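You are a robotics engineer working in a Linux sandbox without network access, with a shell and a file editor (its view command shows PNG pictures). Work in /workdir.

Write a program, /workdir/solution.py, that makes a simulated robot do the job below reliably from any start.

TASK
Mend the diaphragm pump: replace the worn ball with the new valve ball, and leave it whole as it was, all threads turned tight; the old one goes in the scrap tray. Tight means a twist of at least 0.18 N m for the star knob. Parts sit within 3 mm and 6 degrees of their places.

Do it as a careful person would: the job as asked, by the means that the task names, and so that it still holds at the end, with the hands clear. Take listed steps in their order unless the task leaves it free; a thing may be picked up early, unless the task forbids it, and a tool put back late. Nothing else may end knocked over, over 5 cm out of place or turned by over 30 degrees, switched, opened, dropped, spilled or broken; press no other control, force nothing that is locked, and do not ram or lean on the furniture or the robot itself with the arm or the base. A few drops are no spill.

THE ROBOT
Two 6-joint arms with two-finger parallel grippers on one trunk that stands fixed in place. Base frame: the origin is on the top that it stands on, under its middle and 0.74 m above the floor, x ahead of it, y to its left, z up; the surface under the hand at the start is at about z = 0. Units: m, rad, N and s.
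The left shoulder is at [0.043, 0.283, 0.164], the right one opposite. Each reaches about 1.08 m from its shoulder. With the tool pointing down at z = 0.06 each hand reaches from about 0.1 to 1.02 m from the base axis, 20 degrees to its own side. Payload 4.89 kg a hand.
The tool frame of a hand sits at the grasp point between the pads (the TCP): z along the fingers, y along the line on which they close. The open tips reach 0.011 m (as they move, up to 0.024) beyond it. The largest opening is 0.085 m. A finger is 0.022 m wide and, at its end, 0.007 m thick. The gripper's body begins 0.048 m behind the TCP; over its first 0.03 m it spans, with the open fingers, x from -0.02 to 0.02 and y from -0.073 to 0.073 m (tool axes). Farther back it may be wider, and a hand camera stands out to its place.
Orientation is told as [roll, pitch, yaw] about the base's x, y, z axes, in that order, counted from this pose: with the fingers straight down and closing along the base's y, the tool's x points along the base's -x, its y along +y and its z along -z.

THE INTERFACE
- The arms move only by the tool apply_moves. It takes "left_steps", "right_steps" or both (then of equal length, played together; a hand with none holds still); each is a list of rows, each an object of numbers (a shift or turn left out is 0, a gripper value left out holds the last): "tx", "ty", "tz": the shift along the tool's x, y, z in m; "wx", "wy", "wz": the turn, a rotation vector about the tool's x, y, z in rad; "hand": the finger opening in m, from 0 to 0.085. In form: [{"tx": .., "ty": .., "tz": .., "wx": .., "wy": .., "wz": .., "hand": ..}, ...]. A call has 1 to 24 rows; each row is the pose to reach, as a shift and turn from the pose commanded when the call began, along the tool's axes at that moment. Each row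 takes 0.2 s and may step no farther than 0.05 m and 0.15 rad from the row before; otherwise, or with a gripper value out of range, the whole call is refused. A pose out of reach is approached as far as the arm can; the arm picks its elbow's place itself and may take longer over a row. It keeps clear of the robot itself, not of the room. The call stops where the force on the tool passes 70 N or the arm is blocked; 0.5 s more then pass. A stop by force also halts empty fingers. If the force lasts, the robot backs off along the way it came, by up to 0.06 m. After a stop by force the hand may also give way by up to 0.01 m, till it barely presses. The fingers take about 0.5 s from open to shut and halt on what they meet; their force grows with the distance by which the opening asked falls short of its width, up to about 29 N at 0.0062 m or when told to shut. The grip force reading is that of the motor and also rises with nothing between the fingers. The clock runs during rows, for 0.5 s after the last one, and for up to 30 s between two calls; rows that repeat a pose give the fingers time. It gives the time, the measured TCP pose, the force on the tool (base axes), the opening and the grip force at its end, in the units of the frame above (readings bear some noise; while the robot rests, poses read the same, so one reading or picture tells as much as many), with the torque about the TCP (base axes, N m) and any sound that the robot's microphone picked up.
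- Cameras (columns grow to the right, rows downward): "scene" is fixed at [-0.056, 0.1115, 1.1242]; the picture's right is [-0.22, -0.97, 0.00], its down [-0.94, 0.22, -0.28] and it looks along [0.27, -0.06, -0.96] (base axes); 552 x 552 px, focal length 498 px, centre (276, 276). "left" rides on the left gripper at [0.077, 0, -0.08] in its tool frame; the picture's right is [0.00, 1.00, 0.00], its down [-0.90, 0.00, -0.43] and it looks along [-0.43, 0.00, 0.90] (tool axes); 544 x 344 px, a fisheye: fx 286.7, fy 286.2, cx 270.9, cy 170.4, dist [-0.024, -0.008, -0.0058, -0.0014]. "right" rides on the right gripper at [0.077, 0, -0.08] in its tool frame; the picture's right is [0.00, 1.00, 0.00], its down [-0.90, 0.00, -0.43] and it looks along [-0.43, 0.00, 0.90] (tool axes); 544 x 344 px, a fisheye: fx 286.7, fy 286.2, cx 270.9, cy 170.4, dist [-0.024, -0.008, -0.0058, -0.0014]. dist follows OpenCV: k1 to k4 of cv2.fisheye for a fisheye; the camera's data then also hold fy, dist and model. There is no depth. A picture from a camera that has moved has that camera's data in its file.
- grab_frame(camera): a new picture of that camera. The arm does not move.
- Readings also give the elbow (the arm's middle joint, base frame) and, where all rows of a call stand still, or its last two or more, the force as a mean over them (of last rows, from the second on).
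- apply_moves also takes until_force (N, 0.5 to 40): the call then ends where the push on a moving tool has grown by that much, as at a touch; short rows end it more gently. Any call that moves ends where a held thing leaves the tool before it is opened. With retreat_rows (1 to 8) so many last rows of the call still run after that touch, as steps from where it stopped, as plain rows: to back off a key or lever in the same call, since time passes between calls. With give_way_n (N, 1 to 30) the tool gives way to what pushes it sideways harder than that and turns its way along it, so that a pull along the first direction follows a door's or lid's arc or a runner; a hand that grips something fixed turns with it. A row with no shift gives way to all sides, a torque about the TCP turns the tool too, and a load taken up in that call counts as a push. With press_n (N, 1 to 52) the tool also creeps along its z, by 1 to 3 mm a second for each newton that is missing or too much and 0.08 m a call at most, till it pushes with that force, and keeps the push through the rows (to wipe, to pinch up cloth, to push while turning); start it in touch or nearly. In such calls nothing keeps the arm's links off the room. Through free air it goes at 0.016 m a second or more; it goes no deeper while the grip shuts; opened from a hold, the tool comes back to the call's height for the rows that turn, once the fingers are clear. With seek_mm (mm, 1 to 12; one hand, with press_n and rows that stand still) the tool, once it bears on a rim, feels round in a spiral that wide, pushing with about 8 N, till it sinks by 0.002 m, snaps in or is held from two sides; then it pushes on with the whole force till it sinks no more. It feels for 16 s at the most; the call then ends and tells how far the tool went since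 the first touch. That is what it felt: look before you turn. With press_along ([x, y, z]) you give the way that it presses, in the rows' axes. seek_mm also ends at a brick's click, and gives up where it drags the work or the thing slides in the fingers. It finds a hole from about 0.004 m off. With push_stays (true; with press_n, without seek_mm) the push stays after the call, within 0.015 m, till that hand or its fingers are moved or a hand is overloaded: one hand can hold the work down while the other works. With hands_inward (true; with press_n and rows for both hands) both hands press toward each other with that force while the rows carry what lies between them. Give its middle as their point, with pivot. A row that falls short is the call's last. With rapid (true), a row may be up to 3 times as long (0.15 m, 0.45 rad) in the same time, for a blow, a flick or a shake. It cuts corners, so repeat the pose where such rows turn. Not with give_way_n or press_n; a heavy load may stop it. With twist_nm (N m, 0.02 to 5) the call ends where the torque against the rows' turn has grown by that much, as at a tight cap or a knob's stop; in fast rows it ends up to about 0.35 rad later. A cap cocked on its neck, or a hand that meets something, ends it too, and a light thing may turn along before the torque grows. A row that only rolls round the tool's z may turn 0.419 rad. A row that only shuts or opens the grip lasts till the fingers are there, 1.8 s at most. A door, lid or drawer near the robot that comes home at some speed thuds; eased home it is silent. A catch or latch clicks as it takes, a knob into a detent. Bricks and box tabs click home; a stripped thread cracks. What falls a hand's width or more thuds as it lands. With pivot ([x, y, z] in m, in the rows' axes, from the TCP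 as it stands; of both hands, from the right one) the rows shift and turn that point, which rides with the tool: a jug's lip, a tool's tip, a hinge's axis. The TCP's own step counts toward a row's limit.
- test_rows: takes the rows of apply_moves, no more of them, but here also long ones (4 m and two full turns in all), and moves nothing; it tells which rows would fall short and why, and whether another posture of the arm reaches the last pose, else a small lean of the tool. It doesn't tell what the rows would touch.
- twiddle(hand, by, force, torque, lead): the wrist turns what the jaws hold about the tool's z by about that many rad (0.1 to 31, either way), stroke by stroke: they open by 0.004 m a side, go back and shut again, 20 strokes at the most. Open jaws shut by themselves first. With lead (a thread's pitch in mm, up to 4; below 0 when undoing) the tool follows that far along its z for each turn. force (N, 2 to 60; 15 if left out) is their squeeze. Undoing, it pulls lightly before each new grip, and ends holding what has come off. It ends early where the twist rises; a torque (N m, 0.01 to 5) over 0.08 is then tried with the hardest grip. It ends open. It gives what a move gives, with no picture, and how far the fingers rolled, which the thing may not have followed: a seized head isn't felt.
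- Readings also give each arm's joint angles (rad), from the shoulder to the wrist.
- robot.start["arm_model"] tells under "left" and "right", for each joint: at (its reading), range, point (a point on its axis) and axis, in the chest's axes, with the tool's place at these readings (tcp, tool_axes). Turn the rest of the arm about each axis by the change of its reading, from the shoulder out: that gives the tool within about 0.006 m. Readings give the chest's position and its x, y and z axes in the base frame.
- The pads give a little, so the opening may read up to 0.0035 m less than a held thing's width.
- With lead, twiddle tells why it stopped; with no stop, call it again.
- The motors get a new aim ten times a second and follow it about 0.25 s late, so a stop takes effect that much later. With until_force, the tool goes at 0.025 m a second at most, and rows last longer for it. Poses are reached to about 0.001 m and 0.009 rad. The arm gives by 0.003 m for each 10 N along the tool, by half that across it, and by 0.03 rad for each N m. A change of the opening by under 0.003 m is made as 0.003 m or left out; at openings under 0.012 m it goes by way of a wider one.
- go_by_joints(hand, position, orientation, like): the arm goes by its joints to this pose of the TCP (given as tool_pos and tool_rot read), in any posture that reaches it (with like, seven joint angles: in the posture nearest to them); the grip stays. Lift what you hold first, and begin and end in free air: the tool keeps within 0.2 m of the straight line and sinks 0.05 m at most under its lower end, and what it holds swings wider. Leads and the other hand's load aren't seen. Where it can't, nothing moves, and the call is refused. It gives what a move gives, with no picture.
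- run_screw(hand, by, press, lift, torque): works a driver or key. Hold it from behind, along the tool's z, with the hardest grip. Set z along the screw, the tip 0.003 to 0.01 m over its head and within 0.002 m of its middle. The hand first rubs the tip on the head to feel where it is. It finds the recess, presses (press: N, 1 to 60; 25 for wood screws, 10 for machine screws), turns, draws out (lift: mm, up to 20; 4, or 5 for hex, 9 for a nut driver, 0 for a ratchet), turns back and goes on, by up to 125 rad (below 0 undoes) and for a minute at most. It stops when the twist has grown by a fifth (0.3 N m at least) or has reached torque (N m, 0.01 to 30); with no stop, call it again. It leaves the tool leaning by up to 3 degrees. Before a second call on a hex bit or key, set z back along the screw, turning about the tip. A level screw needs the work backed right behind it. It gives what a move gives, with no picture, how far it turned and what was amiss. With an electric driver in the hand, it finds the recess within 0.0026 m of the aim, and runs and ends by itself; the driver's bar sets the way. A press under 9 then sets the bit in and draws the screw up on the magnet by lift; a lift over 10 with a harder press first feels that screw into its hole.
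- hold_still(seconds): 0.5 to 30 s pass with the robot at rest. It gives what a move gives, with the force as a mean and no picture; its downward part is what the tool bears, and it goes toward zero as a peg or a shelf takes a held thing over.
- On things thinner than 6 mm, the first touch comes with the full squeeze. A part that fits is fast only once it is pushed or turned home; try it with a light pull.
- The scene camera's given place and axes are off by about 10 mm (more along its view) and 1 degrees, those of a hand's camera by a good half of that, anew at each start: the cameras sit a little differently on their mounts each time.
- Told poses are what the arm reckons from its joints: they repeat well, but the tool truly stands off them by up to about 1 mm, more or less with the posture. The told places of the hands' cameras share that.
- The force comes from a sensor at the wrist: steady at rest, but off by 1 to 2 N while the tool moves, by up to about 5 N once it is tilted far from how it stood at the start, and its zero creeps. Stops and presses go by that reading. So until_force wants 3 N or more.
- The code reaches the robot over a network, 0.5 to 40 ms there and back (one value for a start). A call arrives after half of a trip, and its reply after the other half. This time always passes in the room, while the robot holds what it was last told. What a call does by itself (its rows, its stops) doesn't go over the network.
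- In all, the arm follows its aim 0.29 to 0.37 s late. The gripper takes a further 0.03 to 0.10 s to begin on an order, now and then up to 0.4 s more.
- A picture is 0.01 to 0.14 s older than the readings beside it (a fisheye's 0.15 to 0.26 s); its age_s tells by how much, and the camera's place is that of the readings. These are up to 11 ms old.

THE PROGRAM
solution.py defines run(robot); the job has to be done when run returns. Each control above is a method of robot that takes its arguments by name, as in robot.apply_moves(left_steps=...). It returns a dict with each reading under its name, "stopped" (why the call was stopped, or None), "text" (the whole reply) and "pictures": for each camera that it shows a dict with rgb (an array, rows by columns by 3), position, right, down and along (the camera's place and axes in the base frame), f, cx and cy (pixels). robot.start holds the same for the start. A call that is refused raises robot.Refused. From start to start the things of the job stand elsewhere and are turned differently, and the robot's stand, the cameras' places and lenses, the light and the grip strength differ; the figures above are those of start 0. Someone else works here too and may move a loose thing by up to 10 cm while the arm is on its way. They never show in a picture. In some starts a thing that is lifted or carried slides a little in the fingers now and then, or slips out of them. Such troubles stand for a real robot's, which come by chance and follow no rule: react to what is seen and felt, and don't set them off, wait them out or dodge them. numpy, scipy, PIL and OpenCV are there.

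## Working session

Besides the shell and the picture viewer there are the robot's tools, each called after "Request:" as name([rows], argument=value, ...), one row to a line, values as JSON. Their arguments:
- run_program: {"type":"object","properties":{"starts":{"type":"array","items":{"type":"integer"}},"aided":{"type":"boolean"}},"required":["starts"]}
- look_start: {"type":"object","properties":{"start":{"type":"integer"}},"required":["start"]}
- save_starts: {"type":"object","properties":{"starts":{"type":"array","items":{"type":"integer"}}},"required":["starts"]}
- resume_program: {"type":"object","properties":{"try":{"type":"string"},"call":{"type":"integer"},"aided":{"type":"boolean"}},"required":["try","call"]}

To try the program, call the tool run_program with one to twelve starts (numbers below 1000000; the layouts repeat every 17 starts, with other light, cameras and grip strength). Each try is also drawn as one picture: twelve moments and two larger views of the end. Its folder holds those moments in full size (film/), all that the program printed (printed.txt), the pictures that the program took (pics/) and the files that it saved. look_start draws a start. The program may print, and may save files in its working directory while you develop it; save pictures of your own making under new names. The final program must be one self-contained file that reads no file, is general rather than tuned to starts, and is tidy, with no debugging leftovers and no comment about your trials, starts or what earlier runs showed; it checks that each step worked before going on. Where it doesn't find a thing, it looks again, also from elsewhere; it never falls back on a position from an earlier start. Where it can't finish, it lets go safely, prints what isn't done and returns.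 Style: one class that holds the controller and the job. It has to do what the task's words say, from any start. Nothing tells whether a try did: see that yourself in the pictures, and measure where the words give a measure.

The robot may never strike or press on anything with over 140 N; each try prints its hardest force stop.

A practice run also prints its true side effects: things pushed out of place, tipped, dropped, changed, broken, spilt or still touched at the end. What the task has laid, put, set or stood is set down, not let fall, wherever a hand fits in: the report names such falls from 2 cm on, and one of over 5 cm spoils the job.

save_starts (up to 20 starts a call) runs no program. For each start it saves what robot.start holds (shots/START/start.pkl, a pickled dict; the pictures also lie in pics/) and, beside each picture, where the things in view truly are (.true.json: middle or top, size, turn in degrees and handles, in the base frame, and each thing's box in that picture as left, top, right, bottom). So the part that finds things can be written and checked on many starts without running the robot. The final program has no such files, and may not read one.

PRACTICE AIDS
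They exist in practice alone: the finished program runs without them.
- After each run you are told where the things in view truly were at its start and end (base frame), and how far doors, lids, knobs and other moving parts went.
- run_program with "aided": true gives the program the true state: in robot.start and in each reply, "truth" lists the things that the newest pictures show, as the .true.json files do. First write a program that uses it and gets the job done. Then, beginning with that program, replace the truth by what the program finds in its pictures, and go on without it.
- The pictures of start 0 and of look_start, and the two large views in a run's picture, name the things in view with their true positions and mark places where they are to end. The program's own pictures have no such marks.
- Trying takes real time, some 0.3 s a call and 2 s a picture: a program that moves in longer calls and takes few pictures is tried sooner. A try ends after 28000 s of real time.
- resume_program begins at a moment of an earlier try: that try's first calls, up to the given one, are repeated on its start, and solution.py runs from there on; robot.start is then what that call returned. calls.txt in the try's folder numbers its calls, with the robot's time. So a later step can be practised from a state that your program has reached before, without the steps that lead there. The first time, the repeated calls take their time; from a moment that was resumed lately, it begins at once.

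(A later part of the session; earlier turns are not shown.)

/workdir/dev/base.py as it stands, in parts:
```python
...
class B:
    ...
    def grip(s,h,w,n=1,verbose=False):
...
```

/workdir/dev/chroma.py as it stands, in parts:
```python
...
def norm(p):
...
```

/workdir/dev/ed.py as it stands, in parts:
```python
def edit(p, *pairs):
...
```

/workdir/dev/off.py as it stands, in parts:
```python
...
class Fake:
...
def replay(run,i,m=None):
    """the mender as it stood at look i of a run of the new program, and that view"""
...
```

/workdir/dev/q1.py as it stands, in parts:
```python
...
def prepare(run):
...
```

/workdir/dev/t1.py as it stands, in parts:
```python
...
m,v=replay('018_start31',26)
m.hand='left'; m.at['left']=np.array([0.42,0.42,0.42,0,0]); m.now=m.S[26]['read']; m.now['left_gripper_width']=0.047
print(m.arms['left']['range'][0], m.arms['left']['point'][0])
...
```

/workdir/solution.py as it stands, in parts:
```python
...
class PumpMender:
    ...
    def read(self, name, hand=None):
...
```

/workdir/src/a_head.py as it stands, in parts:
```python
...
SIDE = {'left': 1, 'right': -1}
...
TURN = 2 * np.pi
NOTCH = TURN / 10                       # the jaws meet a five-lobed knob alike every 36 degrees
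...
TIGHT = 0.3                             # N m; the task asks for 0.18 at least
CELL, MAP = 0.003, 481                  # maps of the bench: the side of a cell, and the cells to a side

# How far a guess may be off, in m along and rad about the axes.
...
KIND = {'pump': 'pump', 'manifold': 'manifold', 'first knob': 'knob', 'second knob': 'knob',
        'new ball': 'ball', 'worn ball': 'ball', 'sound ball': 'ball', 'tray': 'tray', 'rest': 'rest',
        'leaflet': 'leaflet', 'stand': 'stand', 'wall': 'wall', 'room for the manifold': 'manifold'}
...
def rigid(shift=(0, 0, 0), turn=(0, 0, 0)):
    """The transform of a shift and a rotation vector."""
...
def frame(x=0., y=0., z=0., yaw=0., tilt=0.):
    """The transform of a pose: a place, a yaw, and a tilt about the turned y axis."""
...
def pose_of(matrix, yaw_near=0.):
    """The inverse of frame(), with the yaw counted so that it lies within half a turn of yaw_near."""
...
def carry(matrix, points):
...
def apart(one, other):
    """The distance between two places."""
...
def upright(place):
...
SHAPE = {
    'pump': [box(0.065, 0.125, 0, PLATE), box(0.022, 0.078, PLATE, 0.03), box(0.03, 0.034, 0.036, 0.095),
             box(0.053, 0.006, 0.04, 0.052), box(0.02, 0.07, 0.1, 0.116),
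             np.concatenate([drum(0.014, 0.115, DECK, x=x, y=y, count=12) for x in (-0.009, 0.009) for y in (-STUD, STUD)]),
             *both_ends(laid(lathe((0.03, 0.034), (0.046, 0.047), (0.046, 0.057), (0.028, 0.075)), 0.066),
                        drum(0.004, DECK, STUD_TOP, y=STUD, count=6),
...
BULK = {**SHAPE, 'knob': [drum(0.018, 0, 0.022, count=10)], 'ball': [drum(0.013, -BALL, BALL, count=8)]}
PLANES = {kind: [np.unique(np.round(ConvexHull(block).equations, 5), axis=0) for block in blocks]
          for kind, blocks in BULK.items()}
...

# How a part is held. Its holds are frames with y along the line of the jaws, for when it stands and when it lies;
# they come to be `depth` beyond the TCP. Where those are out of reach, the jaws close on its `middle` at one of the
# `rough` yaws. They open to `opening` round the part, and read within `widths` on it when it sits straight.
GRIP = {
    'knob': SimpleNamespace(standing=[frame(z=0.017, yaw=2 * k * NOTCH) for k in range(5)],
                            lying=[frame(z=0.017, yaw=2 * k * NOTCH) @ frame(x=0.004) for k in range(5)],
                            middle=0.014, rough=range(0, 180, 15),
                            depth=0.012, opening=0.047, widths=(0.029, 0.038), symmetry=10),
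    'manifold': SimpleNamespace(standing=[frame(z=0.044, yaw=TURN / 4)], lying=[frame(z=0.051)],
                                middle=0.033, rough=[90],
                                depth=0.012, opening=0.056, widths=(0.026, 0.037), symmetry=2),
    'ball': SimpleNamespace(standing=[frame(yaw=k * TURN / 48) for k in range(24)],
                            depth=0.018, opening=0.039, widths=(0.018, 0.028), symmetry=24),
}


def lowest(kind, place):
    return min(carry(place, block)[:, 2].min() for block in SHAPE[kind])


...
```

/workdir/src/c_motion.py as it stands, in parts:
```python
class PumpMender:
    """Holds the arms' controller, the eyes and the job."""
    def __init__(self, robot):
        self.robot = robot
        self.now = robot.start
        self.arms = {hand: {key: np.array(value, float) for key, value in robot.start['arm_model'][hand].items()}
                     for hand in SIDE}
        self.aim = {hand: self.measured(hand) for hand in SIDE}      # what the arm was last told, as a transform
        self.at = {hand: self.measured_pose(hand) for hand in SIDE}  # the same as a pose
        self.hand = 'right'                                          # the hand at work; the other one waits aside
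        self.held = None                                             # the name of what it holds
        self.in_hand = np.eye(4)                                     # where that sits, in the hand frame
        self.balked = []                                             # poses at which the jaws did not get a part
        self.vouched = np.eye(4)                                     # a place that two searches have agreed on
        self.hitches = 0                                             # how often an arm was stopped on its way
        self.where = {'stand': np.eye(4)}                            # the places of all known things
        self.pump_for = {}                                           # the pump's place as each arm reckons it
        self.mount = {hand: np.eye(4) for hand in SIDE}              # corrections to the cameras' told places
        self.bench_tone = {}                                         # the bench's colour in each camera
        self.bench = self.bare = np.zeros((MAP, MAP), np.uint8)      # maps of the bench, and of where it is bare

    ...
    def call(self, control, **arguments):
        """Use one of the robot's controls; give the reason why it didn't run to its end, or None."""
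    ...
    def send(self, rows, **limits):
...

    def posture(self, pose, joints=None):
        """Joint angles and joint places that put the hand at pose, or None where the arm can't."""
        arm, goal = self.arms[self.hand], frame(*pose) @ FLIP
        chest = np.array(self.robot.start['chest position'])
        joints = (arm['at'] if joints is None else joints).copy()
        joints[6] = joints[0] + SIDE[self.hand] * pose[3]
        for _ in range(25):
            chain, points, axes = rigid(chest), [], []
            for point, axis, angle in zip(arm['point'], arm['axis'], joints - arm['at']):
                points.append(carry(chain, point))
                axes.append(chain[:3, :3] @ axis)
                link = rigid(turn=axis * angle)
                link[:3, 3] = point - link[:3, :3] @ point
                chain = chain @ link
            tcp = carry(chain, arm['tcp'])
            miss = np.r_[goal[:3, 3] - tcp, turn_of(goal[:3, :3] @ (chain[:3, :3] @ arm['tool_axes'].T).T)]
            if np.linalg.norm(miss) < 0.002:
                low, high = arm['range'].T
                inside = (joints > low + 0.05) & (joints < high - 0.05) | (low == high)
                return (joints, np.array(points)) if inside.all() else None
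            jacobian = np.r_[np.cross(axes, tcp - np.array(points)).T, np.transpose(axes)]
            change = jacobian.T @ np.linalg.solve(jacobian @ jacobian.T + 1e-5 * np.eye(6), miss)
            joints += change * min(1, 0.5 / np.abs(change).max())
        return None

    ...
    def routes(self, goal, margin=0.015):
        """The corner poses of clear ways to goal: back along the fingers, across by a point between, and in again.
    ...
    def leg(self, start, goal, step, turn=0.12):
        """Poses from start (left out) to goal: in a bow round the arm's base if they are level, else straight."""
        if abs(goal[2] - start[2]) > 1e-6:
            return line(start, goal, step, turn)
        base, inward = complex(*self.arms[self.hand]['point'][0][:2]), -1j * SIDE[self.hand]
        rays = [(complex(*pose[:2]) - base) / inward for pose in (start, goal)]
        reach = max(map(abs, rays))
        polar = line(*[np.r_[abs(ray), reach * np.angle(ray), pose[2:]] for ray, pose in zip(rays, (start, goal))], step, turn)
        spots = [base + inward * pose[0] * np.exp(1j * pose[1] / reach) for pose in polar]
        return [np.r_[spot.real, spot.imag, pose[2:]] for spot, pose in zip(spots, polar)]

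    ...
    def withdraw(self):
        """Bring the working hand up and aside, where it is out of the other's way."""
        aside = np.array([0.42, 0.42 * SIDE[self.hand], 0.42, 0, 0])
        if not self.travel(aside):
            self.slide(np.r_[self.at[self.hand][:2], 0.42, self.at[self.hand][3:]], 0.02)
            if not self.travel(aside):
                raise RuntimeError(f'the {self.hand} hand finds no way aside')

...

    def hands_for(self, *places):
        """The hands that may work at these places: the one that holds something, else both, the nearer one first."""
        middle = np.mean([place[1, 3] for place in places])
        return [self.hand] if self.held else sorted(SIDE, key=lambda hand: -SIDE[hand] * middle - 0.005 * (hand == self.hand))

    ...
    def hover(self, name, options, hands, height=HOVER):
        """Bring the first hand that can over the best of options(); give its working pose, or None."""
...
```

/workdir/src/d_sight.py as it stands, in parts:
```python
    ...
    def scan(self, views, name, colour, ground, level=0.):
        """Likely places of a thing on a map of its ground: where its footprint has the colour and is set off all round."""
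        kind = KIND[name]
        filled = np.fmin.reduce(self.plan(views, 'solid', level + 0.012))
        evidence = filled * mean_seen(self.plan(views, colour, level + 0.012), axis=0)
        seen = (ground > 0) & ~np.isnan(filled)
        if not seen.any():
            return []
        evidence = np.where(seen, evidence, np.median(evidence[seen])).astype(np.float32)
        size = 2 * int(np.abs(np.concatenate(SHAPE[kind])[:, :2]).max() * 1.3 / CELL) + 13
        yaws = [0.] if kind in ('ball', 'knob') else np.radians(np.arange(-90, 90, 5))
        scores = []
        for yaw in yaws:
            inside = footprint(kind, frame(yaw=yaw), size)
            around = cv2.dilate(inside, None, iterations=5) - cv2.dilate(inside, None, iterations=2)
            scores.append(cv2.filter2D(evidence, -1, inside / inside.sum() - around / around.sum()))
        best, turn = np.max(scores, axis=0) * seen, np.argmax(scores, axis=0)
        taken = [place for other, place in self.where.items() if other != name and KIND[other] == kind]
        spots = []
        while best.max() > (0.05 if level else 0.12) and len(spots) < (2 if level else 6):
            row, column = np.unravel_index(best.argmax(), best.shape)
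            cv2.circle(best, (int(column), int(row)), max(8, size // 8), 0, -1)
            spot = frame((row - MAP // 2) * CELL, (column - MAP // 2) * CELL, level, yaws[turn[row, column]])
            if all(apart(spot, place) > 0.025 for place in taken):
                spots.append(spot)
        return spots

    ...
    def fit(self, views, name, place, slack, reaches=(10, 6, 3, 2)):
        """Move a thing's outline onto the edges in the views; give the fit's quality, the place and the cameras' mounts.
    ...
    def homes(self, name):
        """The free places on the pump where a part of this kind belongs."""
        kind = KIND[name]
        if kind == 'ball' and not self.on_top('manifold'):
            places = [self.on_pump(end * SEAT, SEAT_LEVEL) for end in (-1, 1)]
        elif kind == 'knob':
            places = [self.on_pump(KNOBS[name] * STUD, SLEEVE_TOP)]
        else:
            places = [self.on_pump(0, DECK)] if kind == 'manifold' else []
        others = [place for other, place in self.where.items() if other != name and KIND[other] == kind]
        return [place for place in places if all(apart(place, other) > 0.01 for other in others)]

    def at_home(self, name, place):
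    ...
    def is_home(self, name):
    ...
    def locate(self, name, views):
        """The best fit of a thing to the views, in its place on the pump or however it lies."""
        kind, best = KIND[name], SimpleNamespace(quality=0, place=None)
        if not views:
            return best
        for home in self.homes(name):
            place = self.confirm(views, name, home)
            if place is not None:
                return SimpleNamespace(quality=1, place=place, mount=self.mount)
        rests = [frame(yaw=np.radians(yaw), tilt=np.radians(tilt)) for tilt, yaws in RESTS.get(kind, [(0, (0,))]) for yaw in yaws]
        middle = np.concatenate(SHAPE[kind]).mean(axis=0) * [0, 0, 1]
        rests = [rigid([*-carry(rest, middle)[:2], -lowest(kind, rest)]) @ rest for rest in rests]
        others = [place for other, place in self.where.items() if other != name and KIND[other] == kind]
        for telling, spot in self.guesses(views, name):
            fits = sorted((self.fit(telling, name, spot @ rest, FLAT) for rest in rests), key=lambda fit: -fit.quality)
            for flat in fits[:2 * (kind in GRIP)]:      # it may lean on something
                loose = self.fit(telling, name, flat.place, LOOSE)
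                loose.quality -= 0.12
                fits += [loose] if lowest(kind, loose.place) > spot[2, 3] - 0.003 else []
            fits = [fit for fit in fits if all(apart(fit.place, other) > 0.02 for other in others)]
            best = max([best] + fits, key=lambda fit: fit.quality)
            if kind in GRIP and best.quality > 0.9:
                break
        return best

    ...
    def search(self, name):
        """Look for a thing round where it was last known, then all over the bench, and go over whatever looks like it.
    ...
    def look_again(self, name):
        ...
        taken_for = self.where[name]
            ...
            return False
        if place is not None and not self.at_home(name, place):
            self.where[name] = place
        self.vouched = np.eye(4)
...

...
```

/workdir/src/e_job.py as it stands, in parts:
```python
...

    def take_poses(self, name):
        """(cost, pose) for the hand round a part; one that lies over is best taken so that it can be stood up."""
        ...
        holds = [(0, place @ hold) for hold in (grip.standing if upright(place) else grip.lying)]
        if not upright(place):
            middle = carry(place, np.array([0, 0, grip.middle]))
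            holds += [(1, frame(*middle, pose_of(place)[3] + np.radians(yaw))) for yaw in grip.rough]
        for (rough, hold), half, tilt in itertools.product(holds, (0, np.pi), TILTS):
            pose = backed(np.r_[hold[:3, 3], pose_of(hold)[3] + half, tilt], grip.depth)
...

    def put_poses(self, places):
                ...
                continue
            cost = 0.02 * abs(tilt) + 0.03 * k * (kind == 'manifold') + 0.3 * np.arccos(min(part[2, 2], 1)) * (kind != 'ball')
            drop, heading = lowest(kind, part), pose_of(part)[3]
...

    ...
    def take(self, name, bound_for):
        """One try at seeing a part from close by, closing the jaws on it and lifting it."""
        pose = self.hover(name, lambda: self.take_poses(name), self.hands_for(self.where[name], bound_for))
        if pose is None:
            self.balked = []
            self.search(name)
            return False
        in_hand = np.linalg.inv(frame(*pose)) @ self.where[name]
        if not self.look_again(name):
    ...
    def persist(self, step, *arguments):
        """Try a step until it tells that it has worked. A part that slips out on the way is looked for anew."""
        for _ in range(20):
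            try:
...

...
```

```bash
cd /workdir && cat src/x_aid.py src/y_drop.py dev/mk.sh dev/ed.py dev/sm.sh; ls; ls dev; ls runs 2>/dev/null | tail
```

```text
# ---- development only: logging against the truth (the truth steers nothing)
import pickle, time, sys, traceback
LOUD = True
TRUE = {'knob': ('star knob',), 'manifold': ('outlet manifold',), 'ball': ('valve ball', 'worn ball'),
        'tray': ('scrap tray',), 'rest': ('ball rest',), 'leaflet': ('leaflet',), 'pump': ('outlet manifold',)}
def true_place(t, kind):
    if 'top' in t: return frame(t['top'][0], t['top'][1], 0, np.radians(t['yaw'] + 90))
    c = np.array(t['centre']); yaw = np.radians(t['yaw'])
    if kind == 'ball': return frame(*c)
    if kind == 'knob': return frame(*c, yaw) @ frame(-0.0012, 0, -0.011)
    return frame(c[0], c[1], 0 if kind == 'pump' else c[2] - t['size'][2] / 2, yaw + np.pi / 2)
def r3(a): return np.round(np.array(a, float), 3).tolist()
class Spy:
    def __init__(s, robot, owner): s.r, s.o = robot, owner
    def __getattr__(s, k): return getattr(s.r, k)
    def grab_frame(s, **k):
        o = s.r.grab_frame(**k); s.o.truth = o.get('truth') or []; return o
class Aided(PumpMender):
    def __init__(s, robot):
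        super().__init__(Spy(robot, s)); s.meta = []; s.log = open('log.txt', 'w'); s.truth = []; s.fits = []; s.cpu = time.process_time()
    def say(s, *a, loud=False):
        print('%6.1f' % s.now['clock'], *a, file=s.log, flush=True)
        if loud and LOUD: print('%.0f' % s.now['clock'], *a)
    def call(s, control, **k):
        cpu = time.process_time() - s.cpu
        if cpu > 2: s.say('CPU %.1f' % cpu, [f.name for f in traceback.extract_stack()[-7:-1]])
        st = super().call(control, **k); s.cpu = time.process_time()
        rows = k.get(s.hand + '_steps', [])
        extra = [l for l in s.now['text'].split('\n') if 'sound' in l or 'heard' in l or 'micro' in l]
        s.say('   ', control, len(rows), {a: b for a, b in k.items() if 'steps' not in a}, s.hand, np.round(s.measured_pose(s.hand), 4).tolist(), 'w', s.read('gripper_width'), 'F', s.read('force').tolist(), 'T', s.read('ft_torque').tolist(), (st or '')[:130], extra or '')
        if st and not k.keys() & {'until_force', 'torque', 'twist_nm', 'seek_mm'}: s.say('STOP', st[:110], r3(s.measured_pose(s.hand)), loud=True)
        return st
    def shortfall(s, way):
        t = super().shortfall(way)
        if t and len(way) != 2: s.say('NOT IN REACH', r3(way[-1]), t[26:150])
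        return t
    def look(s):
        v = super().look()
        tag = '/'.join(f.name for f in traceback.extract_stack()[-4:-1] if f.name not in ('mend', 'persist')) + ' ' + getattr(s, 'sought', '')
        s.meta.append(dict(tag=tag, cam=s.hand, truth=s.truth, held=s.held, in_hand=s.in_hand.copy(), where={k: v.copy() for k, v in s.where.items()}, clock=s.now['clock'],
                           mount=s.mount, read={k: v for k, v in s.now.items() if k not in ('pictures', 'text', 'truth', 'arm_model')}))
        pickle.dump(s.meta, open('meta.pkl', 'wb')); s.say('LOOK', len(s.meta) - 1, tag); v.truth = s.truth
        return v
    def fit(s, views, *a, **k):
        f = super().fit(views, *a, **k); s.fits.append((round(float(f.quality), 2), round(float(f.place[2, 2]), 1))); return f
    def judge(s, what, name, truth):
        kind, place = KIND[name], s.where[name]
        ts = [t for t in truth if t['name'] in TRUE[kind] and (t['name'] == 'worn ball') == (name == 'worn ball')]
        best = sorted(s.fits)[::-1]; best = best[:1] + [f for f in best if f[1] != best[0][1]][:1]; s.fits = []
        if not ts: return s.say(what, name, r3(place[:3, 3]), 'NO TRUTH', best, loud=kind != 'leaflet')
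        t = min(ts, key=lambda t: apart(true_place(t, kind), place)); T = true_place(t, kind)
        tilt = np.degrees(np.arccos(np.clip(place[2, 2], -1, 1))); odd = kind != 'ball' and (tilt > 5 or (t.get('tilt') or 0) > 5)
        if odd:
            pts = carry(place, np.concatenate(SHAPE[kind])); d = ((pts.min(0) + pts.max(0)) / 2 - t['centre']) * 1000
        else: d = (place - T)[:3, 3] * 1000
        per = {'knob': 72, 'ball': 1e-9}.get(kind, 180); dy = (np.degrees(pose_of(place)[3] - pose_of(T)[3]) + per / 2) % per - per / 2
        s.say(what, name, r3(place[:3, 3]), 'err', np.round(d, 1).tolist(), 'yaw %.1f' % dy, 'tilt %.0f/%s' % (tilt, t.get('tilt')), best, loud=odd or (np.linalg.norm(d) > (8 if kind in ('tray', 'leaflet') else 4)))
    def locate(s, name, views):
        f = super().locate(name, views); s.say('LOCATE', name, len(views), '%.2f' % f.quality, None if f.place is None else r3(f.place[:3, 3])); return f
    def find(s, name, views):
        s.fits = []; ok = super().find(name, views)
        if ok: s.judge('FOUND', name, [t for v in views for t in v.truth])
        else: s.say('NOT FOUND', name, sorted(s.fits)[::-1][:3], loud=True)
        return ok
    def look_again(s, name):
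        s.fits = []; s.sought = name; ok = super().look_again(name)
        if ok: s.judge('AGAIN', name, s.truth)
        return ok
    def search(s, name):
        s.sought = name; s.say('SEARCH', name, r3(s.where.get(name, np.eye(4))[:3, 3]), s.fits[-1:], loud=True); n = len(s.meta); s.fits = []; super().search(name)
        s.judge('FOUND after %d' % (len(s.meta) - n), name, [t for m in s.meta[n:] for t in m['truth']])
    def survey(s):
        ok = super().survey(); s.say('SURVEYED', ok, {h: np.round(p[:3, 3], 4).tolist() for h, p in s.pump_for.items()}, loud=not ok); return ok
    def hover(s, name, options, hands, *a):
        p = super().hover(name, options, hands, *a); s.say('HOVER', name, s.hand, 'held', s.held, None if p is None else r3(p), loud=p is None); return p
    def take(s, name, bound_for):
        n = len(s.balked); ok = super().take(name, bound_for); s.say('TAKE', name, ok, 'BALKED' * (len(s.balked) > n), loud=len(s.balked) > n); return ok
    def put(s, places, onto=None):
        name = s.held; ok = super().put(places, onto); s.say('PUT', name, ok, s.held, loud=not ok); return ok
    def start_thread(s, top):
        t = super().start_thread(top); s.say('THREAD', t, loud=not t); return t
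    def persist(s, step, *a):
        s.say('STEP', step.__name__, a); return super().persist(step, *a)
def run(robot):
    m = Aided(robot); t = time.process_time()
    try: m.mend()
    except Exception: print(traceback.format_exc()[-900:])
    print('END %.0f' % m.now['clock'], 'cpu', round(time.process_time() - t))


# ---- development only: lets parts fall on purpose, to practise getting them back
class Drops(Aided):
    left = {}; countdown = None; since = None; carrying = False
    def __init__(s, robot):
        super().__init__(robot); s.rng = np.random.default_rng(int(abs(robot.start['pictures']['scene']['rgb'].sum()))); s.drops = []
    def venture(s, poses):
        if s.held and s.left.get(s.held, 0) > 0 and s.held_straight() and s.countdown is None:
            zs = np.array([p[2] for p in poses]); ok = np.nonzero(zs > LEAST_Z)[0]
            if len(ok) and (zs.max() > 0.15 or s.rng.random() < 0.3):
                k = int(s.rng.choice(ok)); poses = poses[:k + 2]; s.countdown = k; s.left[s.held] -= 1
        return super().venture(poses)
    def send(s, rows, **k):
        if s.countdown is not None:
            if s.countdown < len(rows):
                rows[s.countdown]['hand'] = 0.056; s.countdown = None; name = s.held
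                if KIND[name] == 'knob':
                    for r in rows[-2:]: r['wy'] += 0.06
                st = super().send(rows, **k); at = s.measured(s.hand) @ s.in_hand
                s.call('hold_still', seconds=4); s.dropped = (name, at); s.since = s.now['clock']
                return st or 'dropped'
            s.countdown -= len(rows)
        return super().send(rows, **k)
    def spy(s, name):
        s.robot.grab_frame(camera='scene'); s.meta.append(dict(tag='scene', cam='scene', clock=s.now['clock'], truth=s.truth, where={}, mount=s.mount))
        ts = [t for t in s.truth if t['name'] in TRUE[KIND[name]] and (t['name'] == 'worn ball') == (name == 'worn ball')]
        others = [p for n, p in s.where.items() if n != name and KIND[n] == KIND[name] and (n == 'worn ball') == (name == 'worn ball')]
        return [t for t in ts if all(np.linalg.norm(p[:3, 3] - t['centre']) > 0.03 for p in others)]
    def search(s, name):
        d, s.dropped = getattr(s, 'dropped', None), None
        if d:
            ts = s.spy(name); t = ts[0] if ts else None
            s.say('DROP', name, 'from', r3(d[1][:3, 3]), 'to', t and (r3(t['centre']), t.get('tilt'), 'way %.3f' % np.linalg.norm(d[1][:2, 3] - t['centre'][:2])), loud=True)
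            if t and t['centre'][2] < -0.1: s.where.pop(name, None); raise RuntimeError('on the floor')
        super().search(name)
    def look(s):
        if s.since and s.now['clock'] - s.since > 500: s.since = None; raise RuntimeError('practice time is up')
        return super().look()
    def attempt(s, step, *a):
        try: s.since = None; return s.persist(step, *a)
        except RuntimeError as e:
            s.say('FAILED', step.__name__, a, e, loud=True); s.since = None
            if s.held: s.let_go()
    def mend(s):
        s.persist(s.keep_room); s.left = dict(LEFT)
        if 'first knob' in LEFT:
            s.where.pop('room for the manifold'); s.left = dict.fromkeys(KNOBS, 1)
            for n in [n for n in KNOBS if s.attempt(s.take_off, n)]:
                s.left[n] = LEFT[n] - 1; s.say('DONE', n, n in s.where and s.attempt(s.screw_on, n), loud=True)
        else:
            for step in [*[(s.take_off, n) for n in (*KNOBS, 'manifold')], (s.find_balls,), (s.scrap,), (s.fill_seats,), (s.close_pump,)]:
                try: s.say('DONE', step[0].__name__, s.attempt(*step), loud=step[0].__name__ in ('close_pump', 'scrap', 'fill_seats'))
                except KeyError as e: s.say('LOST', e, loud=True)
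        s.let_go()
def run(robot):
    m = Drops(robot); t = time.process_time()
    try: m.mend()
    except Exception: print(traceback.format_exc()[-900:])
    print('END %.0f' % m.now['clock'], 'cpu', round(time.process_time() - t))
#!/bin/sh
# mk.sh [aid] : build solution.py (with the logging subclass if "aid") and dev/sol.py
cd /workdir
cat src/a_head.py src/b_vision.py src/c_motion.py src/d_sight.py src/e_job.py > dev/sol.py
if [ "$1" = aid ]; then cat dev/sol.py src/x_aid.py > solution.py; fi
if [ "$1" = final ]; then cp dev/sol.py solution.py; fi
if [ "$1" = drop ]; then cat dev/sol.py src/x_aid.py src/y_drop.py > solution.py; echo "$2" >> solution.py; fi
def edit(p, *pairs):
    s=open('/workdir/'+p).read()
    for a,b in pairs:
        if isinstance(a,tuple):
            i=s.index(a[0]); j=s.index(a[1],i) if a[1] else len(s); s=s[:i]+b+s[j:]
        else:
            assert s.count(a)==1,(p,a,s.count(a)); s=s.replace(a,b)
    open('/workdir/'+p,'w').write(s)
#!/bin/sh
# sm.sh rundir [t0 t1] : short story of a run
grep -E " (DROP|FAILED|DONE|STOP|FOUND after|NOT FOUND|THREAD None|BALKED)|HOVER.*None$|TAKE.*BALKED|PUT .* False" /workdir/runs/$1/log.txt | awk -v a=${2:-0} -v b=${3:-9999} '$1>a && $1<b' | grep -v "left the tool" | sed -E 's/ knob//; s/\[\([0-9.,() -]*\)\]$//; s/FOUND after/F/; s/ yaw [-0-9.]*//; s/, /,/g; s/([^0-9])0\.([0-9])/\1.\2/g' | cut -c1-${W:-125}
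dev
pics
runs
shots
solution.py
src
src_v1
src_v2
start0
v
base.py
cal.pkl
cam.py
chroma.py
core0.py
data.py
e1.py
e10.py
e2.py
e3.py
e4.py
e5.py
e6.py
e7.py
e8.py
e9.py
ed.py
ev.sh
fake.py
lg.sh
mk.sh
mos.py
o1.py
o2.py
o3.py
o4.py
o5.py
o6.py
o7.py
off.py
p1.py
p2.py
p3.py
p4.py
p5.py
p6.py
p7.py
pr.sh
q1.py
q1.sh
q2.py
q3.py
q4.py
q4.sh
q5.py
q6.py
q7.py
q8.py
r1.py
shapes0.py
sm.sh
sol.py
t1.py
t2.py
t3.py
t4.py
t5.py
t6.py
020_start53
020_start54
020_start55
020_start56
020_start57
020_start59
020_start62
020_start63
020_start65
020_start66
```

```bash
cd /workdir && cat dev/off.py dev/r1.py
```

```text
"""offline harness: the real class, fed with recorded pictures"""
import sys,pickle,time,re,glob,json,numpy as np,cv2
sys.path.insert(0,'/workdir/dev')
from sol import *
from data import load,mosaic,save
np.set_printoptions(suppress=True,linewidth=200,precision=4)
class Fake:
    class Refused(Exception): pass
    def __init__(s,n): s.start=pickle.load(open(f'/workdir/shots/{n%17}/start.pkl','rb'))
    def hold_still(s,seconds): return dict(s.p['read'],stopped=None,text='')
    def grab_frame(s,camera): return {'pictures':{camera:s.p}}
def rig(run):
    n=int(re.search(r'start(\d+)',run).group(1)); r=Fake(n); m=PumpMender(r); m.S=load('/workdir/runs/'+run); m.n=n
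    for p in m.S: p['tag']={'s':'survey','c':'pump'}[p['tag'][0]] if re.fullmatch('[sc]\\d',p['tag']) else p['tag']
    return m
def view(m,i):
    p=m.S[i]; m.robot.p=p; m.hand=p['cam']; m.held=p.get('held'); m.in_hand=p.get('in_hand',np.eye(4))
    v=m.look(); v.p=p; v.rgb=p['rgb']; v.i=i; m.held=None
    return v
TRUE = {'knob': ('star knob',), 'manifold': ('outlet manifold',), 'ball': ('valve ball', 'worn ball'),
        'tray': ('scrap tray',), 'rest': ('ball rest',), 'leaflet': ('leaflet',),'pump':('outlet manifold',)}
def true_place(t, kind):
    if 'top' in t: return frame(t['top'][0], t['top'][1], 0, np.radians(t['yaw'] + 90))
    c = np.array(t['centre']); yaw = np.radians(t['yaw'])
    if kind == 'ball': return frame(*c)
    if kind == 'knob': return frame(*c, yaw) @ frame(-0.0012, 0, -0.011)
    return frame(c[0], c[1], 0 if kind=='pump' else c[2] - t['size'][2] / 2, yaw + np.pi / 2)
def err(name,place,views):
    kind=KIND[name]; ts=[t for v in views for t in (v.p['truth'] or []) if t['name'] in TRUE[kind] and (t['name']=='worn ball')==(name=='worn ball')]
    if not ts: return 'no truth'
    t=min(ts,key=lambda t:apart(true_place(t,kind),place)); T=true_place(t,kind)
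    per={'knob':72,'ball':1e-9}.get(kind,180)
    dy=(np.degrees(pose_of(place)[3]-pose_of(T)[3])+per/2)%per-per/2
    return 'd(mm) %s dyaw %.1f tilt %.0f/%s'%(np.round((place-T)[:3,3]*1000,1),dy,np.degrees(np.arccos(np.clip(place[2,2],-1,1))),t.get('tilt'))
def overlay(m,v,names=None,scale=2):
    im=cv2.resize(v.rgb,None,fx=scale,fy=scale,interpolation=cv2.INTER_CUBIC)
    for name,place in (names or m.where).items():
        for b in SHAPE[KIND[name]]:
            q=carry(m.to_camera(v)@place,b)
            if q[:,2].max()<0.01: continue
            u=lens(v,rim(q)[0]); cv2.polylines(im,[(((u+0.5)*scale-0.5)*8).astype(np.int32)],True,(255,255,0),1,cv2.LINE_AA,3)
    return im
def surveyed(run,npump=3):
    m=rig(run); V=[view(m,i) for i,p in enumerate(m.S) if p['tag']=='survey']
    m.map_bench(V); m.find('pump',V); m.where['manifold']=m.on_pump(0,DECK)
    for hand in 'right','left':
        V+=[view(m,i) for i,p in enumerate(m.S) if p['tag']=='pump' and p['cam']==hand][:npump]
        f=m.fit([v for v in V if v.hand==hand],'pump',m.where['pump'],FLAT,(14,10,6,3,2,2)); m.mount=f.mount; m.hand=hand; m.move_pump(f.place); m.pump_for[hand]=f.place
    m.map_bench(V)
    return m,V
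def closeup(m,v,name,place,half=60,scale=4,reach=2):
    """crops of picture, solid map and colour map with the outline's points"""
    c=lens(v,carry(m.to_camera(v),place[:3,3][None]+[0,0,0.005]))[0].round().astype(int)
    pts,out,miss,st,so,co,_=edges(v,[carry(m.to_camera(v)@place,b) for b in SHAPE[KIND[name]]],COLOUR[name],reach)
    ims=[]
    for k,a in enumerate((v.rgb,v.maps['solid'],v.maps[COLOUR[name]])):
        if a.ndim==2: a=np.where(np.isnan(a)[...,None],[0,0,90],np.nan_to_num(a)[...,None]*255).astype(np.uint8)
        else: a=(255*(a/255.)**0.7).astype(np.uint8)
        a=cv2.warpAffine(a,np.array([[scale,0,(half-c[0])*scale+(scale-1)/2],[0,scale,(half-c[1])*scale+(scale-1)/2]],float),(2*half*scale,)*2,flags=cv2.INTER_CUBIC)
        if k<2:
          for u,s,mi in zip(lens(v,pts),st,miss):
            cv2.circle(a,tuple(((u-c+half)*scale+(scale-1)/2).round().astype(int).tolist()),2,(255,0,0) if s==0 else (255,255,0) if abs(mi)>1.5 else (0,255,0) if s>0.45 else (0,200,255),-1)
        ims.append(a)
    return ims
def truth_place(p,name,near=None):
    kind=KIND[name]; ts=[t for t in p['truth'] if t['name'] in TRUE[kind] and (t['name']=='worn ball')==(name=='worn ball')]
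    near=p['where'][name] if near is None else near
    return min((true_place(t,kind) for t in ts),key=lambda P:apart(P,near))
def replay(run,i,m=None):
    """the mender as it stood at look i of a run of the new program, and that view"""
    if m is None:
        m=rig(run)
        for h in SIDE: view(m,[k for k,p in enumerate(m.S) if p['cam']==h][0])
    p=m.S[i]; m.where={k:v.copy() for k,v in p['where'].items()}; m.mount=dict(p['mount'])
    return m,view(m,i)
def zoom(m,v,centre,half,blocks,size=400,gamma=0.6):
    eye=np.linalg.inv(m.to_camera(v)); d=centre-eye[:3,3]; dist=np.linalg.norm(d); z=d/dist; x=np.cross(z,[0,0,1.]); x/=np.linalg.norm(x); y=np.cross(z,x)
    g=np.linspace(-half,half,size); X,Y=np.meshgrid(g,g); pts=centre+X[...,None]*x+Y[...,None]*y
    im=cv2.remap(v.rgb,lens(v,carry(np.linalg.inv(eye),pts)),None,cv2.INTER_CUBIC); im=(255*(im/255.)**gamma).astype(np.uint8)
    for p in blocks:
        q=(p-eye[:3,3])@np.array([x,y,z]).T; u=(q[:,:2]/q[:,2:]*dist/half+1)*(size-1)/2
        cv2.polylines(im,[(cv2.convexHull(u.astype(np.float32))*8).astype(np.int32)],True,(0,255,255),1,cv2.LINE_AA,3)
    return im
def between(run,a,b):
    m,_=replay(run,0); V=[]
    for i,p in enumerate(m.S):
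        if a<p['clock']<b: m,v=replay(run,i,m); V.append(v)
    return m,V
from q1 import *
for arg in sys.argv[1:]:
    run,t,name=arg.split(':'); run=run.replace('_','_start'); name+=' knob'*(name in('first','second')); m,_=prepare(run)
    i=next(i for i,p in enumerate(m.S) if p['clock']>float(t) and p['cam']!='scene'); m,v=replay(run,i,m); m.held=None
    print(arg,np.round(m.where[name][:3,3],3),'tilt',round(np.degrees(np.arccos(m.where[name][2,2]))))
    o=list(m.take_poses(name)); sp=hand_spheres(GRIP[KIND[name]].opening); ob=m.obstacles(without=name)
    room=np.array([gap(placed(sp,[backed(p,b) for b in np.linspace(0,HOVER,4)]),ob) for _,p in o])
    key=lambda p:'%d/%d'%(round(np.degrees((p[3]+np.pi)%TURN-np.pi)),round(np.degrees(p[4])))
    print(' options',len(o),'clear',(room>0.002).sum(),'nearly',(room>-0.006).sum(), sorted({key(p) for (_,p),r in zip(o,room) if r>0.002})[::3][:30])
    for hand in SIDE:
        m.hand=hand; A=[];B=[]
        for (_,p),r in zip(o,room):
            if r<=0.002: continue
            for yaw in (p[3]+np.pi)%TURN+np.array([-3,-1,1])*np.pi:
                q=np.r_[p[:3],yaw,p[4]]
                if m.posture(q) is not None:
                    A.append(q)
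                    if m.arm_fits([q,backed(q,HOVER)],ob): B.append(q)
        print(' ',hand,'posture',len(A),'fits',len(B),[key(q)+'r%.2f'%m.from_base(hand,backed(q,0.242)) for q in B][::max(1,len(B)//14)])
```

```bash
cd /workdir && cp -r src src_v3 && cd dev && cat > /tmp/e.py <<'EOF'
from ed import edit
edit('src/a_head.py',
 ("CELL, MAP = 0.003, 481                  # maps of the bench: the side of a cell, and the cells to a side\n",
  "CELL, MAP = 0.003, 481                  # maps of the bench: the side of a cell, and the cells to a side\n"
  "ASIDE, FAR_ASIDE = (0.42, 0.42, 0.42, 0, 0), (-0.19, 0.667, 0.42, 2.3, 0)   # where the left hand waits\n"),
 ("PLANES = {kind:", "MIDDLE = {kind: np.concatenate(blocks).mean(axis=0) * [0, 0, 1] for kind, blocks in SHAPE.items()}\nPLANES = {kind:"),
 (("# How a part is held.", "def lowest"), '''# How a part is held. Its holds are frames with y along the line of the jaws, for when it stands and when it lies;
# they come to be `depth` beyond the TCP. Where those are out of reach, the jaws close on or near its `middle` at one
# of the `rough` yaws. They open to `opening` round the part, and read within `widths` on it when it sits straight.
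GRIP = {
    'knob': SimpleNamespace(standing=[frame(z=0.017, yaw=2 * k * NOTCH) for k in range(5)],
                            lying=[frame(z=0.017, yaw=2 * k * NOTCH) @ frame(x=0.004) for k in range(5)],
                            middle=0.014, rough=range(0, 180, 15),
                            depth=0.012, opening=0.047, widths=(0.029, 0.038), symmetry=10),
    'manifold': SimpleNamespace(standing=[frame(z=0.044, yaw=TURN / 4)], lying=[frame(z=0.051)],
                                middle=0.033, rough=[90],
                                depth=0.012, opening=0.056, widths=(0.026, 0.037), symmetry=2),
    'ball': SimpleNamespace(standing=[frame(yaw=k * TURN / 48) for k in range(24)],
                            middle=0, rough=range(0, 180, 15),
                            depth=0.018, opening=0.039, widths=(0.018, 0.028), symmetry=24),
}


'''))
edit('src/c_motion.py',
 ("        self.held = None                                             # the name of what it holds\n",
  "        self.aside = ASIDE\n        self.held = None                                             # the name of what it holds\n"),
 ("        base, inward = complex(*self.arms[self.hand]['point'][0][:2]), -1j * SIDE[self.hand]\n",
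  "        base, ahead = complex(*self.arms[self.hand]['point'][0][:2]), np.exp(-0.42j * SIDE[self.hand])\n"),
 ("- base) / inward for", "- base) / ahead for"),
 ("base + inward * pose[0]", "base + ahead * pose[0]"),
 ("        aside = np.array([0.42, 0.42 * SIDE[self.hand], 0.42, 0, 0])\n",
  "        aside = np.multiply(self.aside, [1, SIDE[self.hand], 1, SIDE[self.hand], 1])\n"),
 ("    def hands_for(self, *places):", '''    def taken(self, name, place):
        """Whether another thing of this kind is known to be at the place."""
        kind = KIND[name]
        return any(np.linalg.norm(carry(known, MIDDLE[kind]) - carry(place, MIDDLE[kind])) < 0.02
                   for other, known in self.where.items() if other != name and KIND[other] == kind)

    def hands_for(self, *places):'''))
edit('src/d_sight.py',
 ("        taken = [place for other, place in self.where.items() if other != name and KIND[other] == kind]\n", ""),
 ("            if all(apart(spot, place) > 0.025 for place in taken):\n", "            if not self.taken(name, spot):\n"),
 ("""        others = [place for other, place in self.where.items() if other != name and KIND[other] == kind]
        return [place for place in places if all(apart(place, other) > 0.01 for other in others)]
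""", "        return [place for place in places if not self.taken(name, place)]\n"),
 ("""        middle = np.concatenate(SHAPE[kind]).mean(axis=0) * [0, 0, 1]
        rests = [rigid([*-carry(rest, middle)[:2], -lowest(kind, rest)]) @ rest for rest in rests]
        others = [place for other, place in self.where.items() if other != name and KIND[other] == kind]
""", "        rests = [rigid([*-carry(rest, MIDDLE[kind])[:2], -lowest(kind, rest)]) @ rest for rest in rests]\n"),
 ("""            fits = [fit for fit in fits if all(apart(fit.place, other) > 0.02 for other in others)]
            best = max([best] + fits, key=lambda fit: fit.quality)
""", "            best = max([best] + [fit for fit in fits if not self.taken(name, fit.place)], key=lambda fit: fit.quality)\n"),
 ("        if place is not None and not self.at_home(name, place):\n",
  "        if place is not None and not self.at_home(name, place) and (upright(place) or apart(place, taken_for) > 0.007):\n"))
edit('src/e_job.py',
 ("    def take_poses(self, name):", "    def take_poses(self, name, anyhow=False):"),
 ("""        if not upright(place):
            middle = carry(place, np.array([0, 0, grip.middle]))
            holds += [(1, frame(*middle, pose_of(place)[3] + np.radians(yaw))) for yaw in grip.rough]
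""", """        if anyhow:
            middle = frame(*carry(place, np.array([0, 0, grip.middle])), pose_of(place)[3])
            holds += [(1 + 20 * np.hypot(x, z), middle @ frame(yaw=np.radians(yaw)) @ frame(x=x, z=z))
                      for yaw in grip.rough for x in (0, -0.006, 0.006) for z in (0, 0.008)[:1 + (kind == 'knob')]]
"""),
 ("np.arccos(min(part[2, 2], 1))", "np.arccos(np.clip(part[2, 2], -1, 1))"),
 ("""        pose = self.hover(name, lambda: self.take_poses(name), self.hands_for(self.where[name], bound_for))
        if pose is None:
            self.balked = []
            self.search(name)
            return False
""", """        for anyhow in (False,) if self.is_home(name) else (False, True):
            pose = self.hover(name, lambda: self.take_poses(name, anyhow), self.hands_for(self.where[name], bound_for))
            if pose is not None:
                break
        else:
            self.balked, self.aside = [], FAR_ASIDE
            self.search(name)
            return False
"""),
 ("for _ in range(20):", "for _ in range(50):"))
edit('src/y_drop.py',
 ("        if s.countdown is not None:\n", "        if not s.held: s.countdown = None\n        if s.countdown is not None:\n"),
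 ("s.call('hold_still', seconds=4);", "s.call('hold_still', seconds=3); super().send([{'hand': 0.}]);"))
EOF
python3 /tmp/e.py && ./mk.sh && cat > /tmp/t.py <<'EOF'
import sys; sys.path.insert(0,'/workdir/dev')
from q1 import *
for run in '020_start52','020_start66','020_start54':
    m,_=prepare(run); i=len(m.S)//2
    while m.S[i]['cam']=='scene': i+=1
    m,v=replay(run,i,m); m.held=None
    for hand in SIDE:
        m.hand=hand; far=np.multiply(FAR_ASIDE,[1,SIDE[hand],1,SIDE[hand],1]); near=np.multiply(ASIDE,[1,SIDE[hand],1,SIDE[hand],1])
        p=m.posture(far); print(run,hand,None if p is None else (np.round(p[0],2),np.round(p[1][1],2),np.round(p[1][3],2)))
        for st in near, np.array([0.2,0.1*SIDE[hand],0.25,-2*SIDE[hand],0]):
            m.at[hand]=st; w=next(m.routes(far),None); print('   route',None if w is None else np.round(w,2).tolist())
EOF
python3 /tmp/t.py 2>&1 | cut -c1-220
```

```text
python3.13: can't open file '/tmp/t.py': [Errno 2] No such file or directoryTraceback (most recent call last):
  File "/tmp/e.py", line 1, in <module>
    from ed import edit
ModuleNotFoundError: No module named 'ed'
```

```bash
cd /workdir/dev && PYTHONPATH=. python3 /tmp/e.py && ./mk.sh; cat > /tmp/t.py <<'EOF'
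import sys; sys.path.insert(0,'/workdir/dev')
from q1 import *
for run in '020_start52','020_start66','020_start54':
    m,_=prepare(run); i=len(m.S)//2
    while m.S[i]['cam']=='scene': i+=1
    m,v=replay(run,i,m); m.held=None
    for hand in SIDE:
        m.hand=hand; far=np.multiply(FAR_ASIDE,[1,SIDE[hand],1,SIDE[hand],1]); near=np.multiply(ASIDE,[1,SIDE[hand],1,SIDE[hand],1])
        p=m.posture(far); print(run,hand,None if p is None else (np.round(p[0],2),np.round(p[1][1],2),np.round(p[1][3],2)))
        for st in near, np.array([0.2,0.1*SIDE[hand],0.25,-2*SIDE[hand],0]):
            m.at[hand]=st; m.now={**m.now, hand+'_gripper_width':0.05}; w=next(m.routes(far),None); print('   route',None if w is None else np.round(w,2).tolist())
EOF
python3 /tmp/t.py 2>&1 | cut -c1-220
```

```text
020_start52 left None
   route [[0.42, 0.42, 0.42, 0.0, 0.0], [0.42, 0.42, 0.42, 0.0, 0.0], [0.42, 0.42, 0.42, 0.0, 0.0], [-0.19, 0.67, 0.42, 2.3, 0.0], [-0.19, 0.67, 0.42, 2.3, 0.0]]
   route [[0.2, 0.1, 0.25, -2.0, 0.0], [0.2, 0.1, 0.25, -2.0, 0.0], [0.2, 0.1, 0.42, -2.0, 0.0], [-0.19, 0.67, 0.42, 2.3, 0.0], [-0.19, 0.67, 0.42, 2.3, 0.0]]
020_start52 right None
   route [[0.42, -0.42, 0.42, -0.0, 0.0], [0.42, -0.42, 0.42, 0.0, 0.0], [0.42, -0.42, 0.42, 0.0, 0.0], [-0.19, -0.67, 0.42, -2.3, 0.0], [-0.19, -0.67, 0.42, -2.3, 0.0]]
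   route [[0.2, -0.1, 0.25, 2.0, 0.0], [0.2, -0.1, 0.25, 2.0, 0.0], [0.2, -0.1, 0.42, 2.0, 0.0], [-0.19, -0.67, 0.42, -2.3, 0.0], [-0.19, -0.67, 0.42, -2.3, 0.0]]
020_start66 left None
   route [[0.42, 0.42, 0.42, 0.0, 0.0], [0.42, 0.42, 0.42, 0.0, 0.0], [0.42, 0.42, 0.42, 0.0, 0.0], [-0.19, 0.67, 0.42, 2.3, 0.0], [-0.19, 0.67, 0.42, 2.3, 0.0]]
   route [[0.2, 0.1, 0.25, -2.0, 0.0], [0.2, 0.1, 0.25, -2.0, 0.0], [0.2, 0.1, 0.42, -2.0, 0.0], [-0.19, 0.67, 0.42, 2.3, 0.0], [-0.19, 0.67, 0.42, 2.3, 0.0]]
020_start66 right (array([-2.75, -0.37,  0.  ,  1.68,  1.31,  1.57, -0.45]), array([ 0.11, -0.55,  0.16]), array([ 0.2 , -0.37,  0.56]))
   route [[0.42, -0.42, 0.42, -0.0, 0.0], [0.42, -0.42, 0.42, 0.0, 0.0], [0.42, -0.42, 0.42, 0.0, 0.0], [-0.19, -0.67, 0.42, -2.3, 0.0], [-0.19, -0.67, 0.42, -2.3, 0.0]]
   route [[0.2, -0.1, 0.25, 2.0, 0.0], [0.2, -0.1, 0.25, 2.0, 0.0], [0.2, -0.1, 0.42, 2.0, 0.0], [-0.19, -0.67, 0.42, -2.3, 0.0], [-0.19, -0.67, 0.42, -2.3, 0.0]]
020_start54 left None
   route [[0.42, 0.42, 0.42, 0.0, 0.0], [0.42, 0.42, 0.42, 0.0, 0.0], [0.42, 0.42, 0.42, 0.0, 0.0], [-0.19, 0.67, 0.42, 2.3, 0.0], [-0.19, 0.67, 0.42, 2.3, 0.0]]
   route [[0.2, 0.1, 0.25, -2.0, 0.0], [0.2, 0.1, 0.25, -2.0, 0.0], [0.2, 0.1, 0.42, -2.0, 0.0], [-0.19, 0.67, 0.42, 2.3, 0.0], [-0.19, 0.67, 0.42, 2.3, 0.0]]
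020_start54 right None
   route [[0.42, -0.42, 0.42, -0.0, 0.0], [0.42, -0.42, 0.42, 0.0, 0.0], [0.42, -0.42, 0.42, 0.0, 0.0], [-0.19, -0.67, 0.42, -2.3, 0.0], [-0.19, -0.67, 0.42, -2.3, 0.0]]
   route [[0.2, -0.1, 0.25, 2.0, 0.0], [0.2, -0.1, 0.25, 2.0, 0.0], [0.2, -0.1, 0.42, 2.0, 0.0], [-0.19, -0.67, 0.42, -2.3, 0.0], [-0.19, -0.67, 0.42, -2.3, 0.0]]
```

```bash
cd /workdir/dev && cp sol.py /tmp/sol_old.py && cat > /tmp/e.py <<'EOF'
from ed import edit
edit('src/a_head.py',
 ("FLIP = ", "AHEAD = {hand: np.exp(-0.42j * side) for hand, side in SIDE.items()}    # where an arm points, its base joint at zero\nFLIP = "))
edit('src/c_motion.py',
 ("        joints = (arm['at'] if joints is None else joints).copy()\n",
  "        joints = np.r_[-SIDE[self.hand] * np.angle(self.ray(pose)), arm['at'][1:]] if joints is None else joints.copy()\n"),
 ("    def posture(self, pose, joints=None):", '''    def ray(self, pose):
        """Where a pose lies from the working arm's base, as a complex number that is real straight ahead of the arm."""
        return complex(*(pose[:2] - self.arms[self.hand]['point'][0][:2])) / AHEAD[self.hand]

    def posture(self, pose, joints=None):'''),
 (("        base, ahead = complex", "        reach = max"), "        base, rays = complex(*self.arms[self.hand]['point'][0][:2]), (self.ray(start), self.ray(goal))\n"),
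 ("base + ahead * pose[0]", "base + AHEAD[self.hand] * pose[0]"))
EOF
PYTHONPATH=. python3 /tmp/e.py && ./mk.sh; python3 /tmp/t.py 2>&1 | grep -v route | cut -c1-220; cat > /tmp/t2.py <<'EOF'
import sys; sys.path[:0]=['/workdir/dev','/tmp']
from off import *
import sol_old
r=Fake(3); a=PumpMender(r); b=sol_old.PumpMender(r); rng=np.random.default_rng(0)
import collections; C=collections.Counter(); ta=tb=0
for k in range(1500):
    a.hand=b.hand=['left','right'][k%2]
    p=np.r_[rng.uniform(-0.3,0.55),rng.uniform(-0.4,0.4),rng.uniform(0.02,0.4),rng.uniform(-4.5,4.5),rng.choice([0,rng.uniform(-0.8,0.9)])]
    t=time.time(); x=a.posture(p); ta+=time.time()-t; t=time.time(); y=b.posture(p); tb+=time.time()-t
    key=(x is not None,y is not None, x is not None and y is not None and np.abs(x[0]-y[0]).max()<0.1); C[key]+=1
    if key in((False,True,False),(True,True,False)) and C[key]<5: print(key,a.hand,np.round(p,2),x and np.round(x[0],2),np.round(y[0],2))
print(C,ta,tb)
EOF
python3 /tmp/t2.py
```

```text
020_start52 left (array([-2.75, -0.37,  0.  ,  1.68,  1.31,  1.57, -0.45]), array([0.11, 0.55, 0.16]), array([0.21, 0.37, 0.56]))
020_start52 right (array([-2.75, -0.37,  0.  ,  1.68,  1.31,  1.57, -0.45]), array([ 0.11, -0.55,  0.16]), array([ 0.21, -0.37,  0.56]))
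020_start66 left (array([-2.75, -0.37,  0.  ,  1.68,  1.31,  1.57, -0.45]), array([0.11, 0.55, 0.16]), array([0.21, 0.37, 0.56]))
020_start66 right (array([-2.75, -0.37,  0.  ,  1.68,  1.31,  1.57, -0.45]), array([ 0.11, -0.55,  0.16]), array([ 0.2 , -0.37,  0.56]))
020_start54 left (array([-2.75, -0.37,  0.  ,  1.68,  1.31,  1.57, -0.45]), array([0.11, 0.55, 0.16]), array([0.21, 0.37, 0.56]))
020_start54 right (array([-2.75, -0.37,  0.  ,  1.68,  1.31,  1.57, -0.45]), array([ 0.11, -0.55,  0.16]), array([ 0.21, -0.37,  0.56]))
(True, True, np.False_) right [-0.07 -0.37  0.24 -0.68  0.  ] [ 1.5  -1.25  0.    2.33  1.08  1.57  2.18] [ 0.85 -1.47  0.    2.26  0.79  1.57  1.53]
(True, True, np.False_) right [-0.08 -0.34  0.39  0.65  0.  ] [ 1.61 -0.94  0.    1.92  0.99  1.57  0.96] [ 0.49 -1.23  0.    1.82  0.58  1.57 -0.17]
(False, True, False) right [-0.2  -0.36  0.26 -2.7  -0.19] None [ 0.27 -1.59  0.    1.96  0.18  1.6   2.97]
(True, True, np.False_) left [-0.09  0.39  0.36  0.53  0.04] [ 1.69 -1.08  0.    2.    0.95  1.54  2.22] [ 1.07 -1.23  0.    1.94  0.71  1.53  1.6 ]
(True, True, np.False_) right [-0.21 -0.39  0.39  0.79  0.  ] [ 2.51 -0.6   0.    1.87  1.28  1.57  1.72] [ 0.4  -1.38  0.    1.59  0.21  1.57 -0.39]
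(False, True, False) right [-0.22 -0.34  0.35 -2.71  0.  ] None [ 0.21 -1.48  0.    1.65  0.17  1.57  2.92]
(False, True, False) left [-0.09  0.29  0.36  1.84  0.7 ] None [ 0.84 -1.61  0.    2.15  1.18  1.28  2.78]
(False, True, False) left [-0.08  0.4   0.37 -1.69 -0.18] None [ 1.74 -1.16  0.    2.01  1.03  1.58  0.05]
Counter({(True, True, np.True_): 850, (False, False, False): 618, (True, False, False): 20, (True, True, np.False_): 8, (False, True, False): 4}) 2.272606611251831 2.6765198707580566
```

```bash
cd /workdir && dev/mk.sh aid && echo "PATIENCE = 2200" >> solution.py && python3 -m pyflakes solution.py 2>&1 | head; python3 -c "import ast;ast.parse(open('solution.py').read())"
```

```text
python3.13: No module named pyflakes
```

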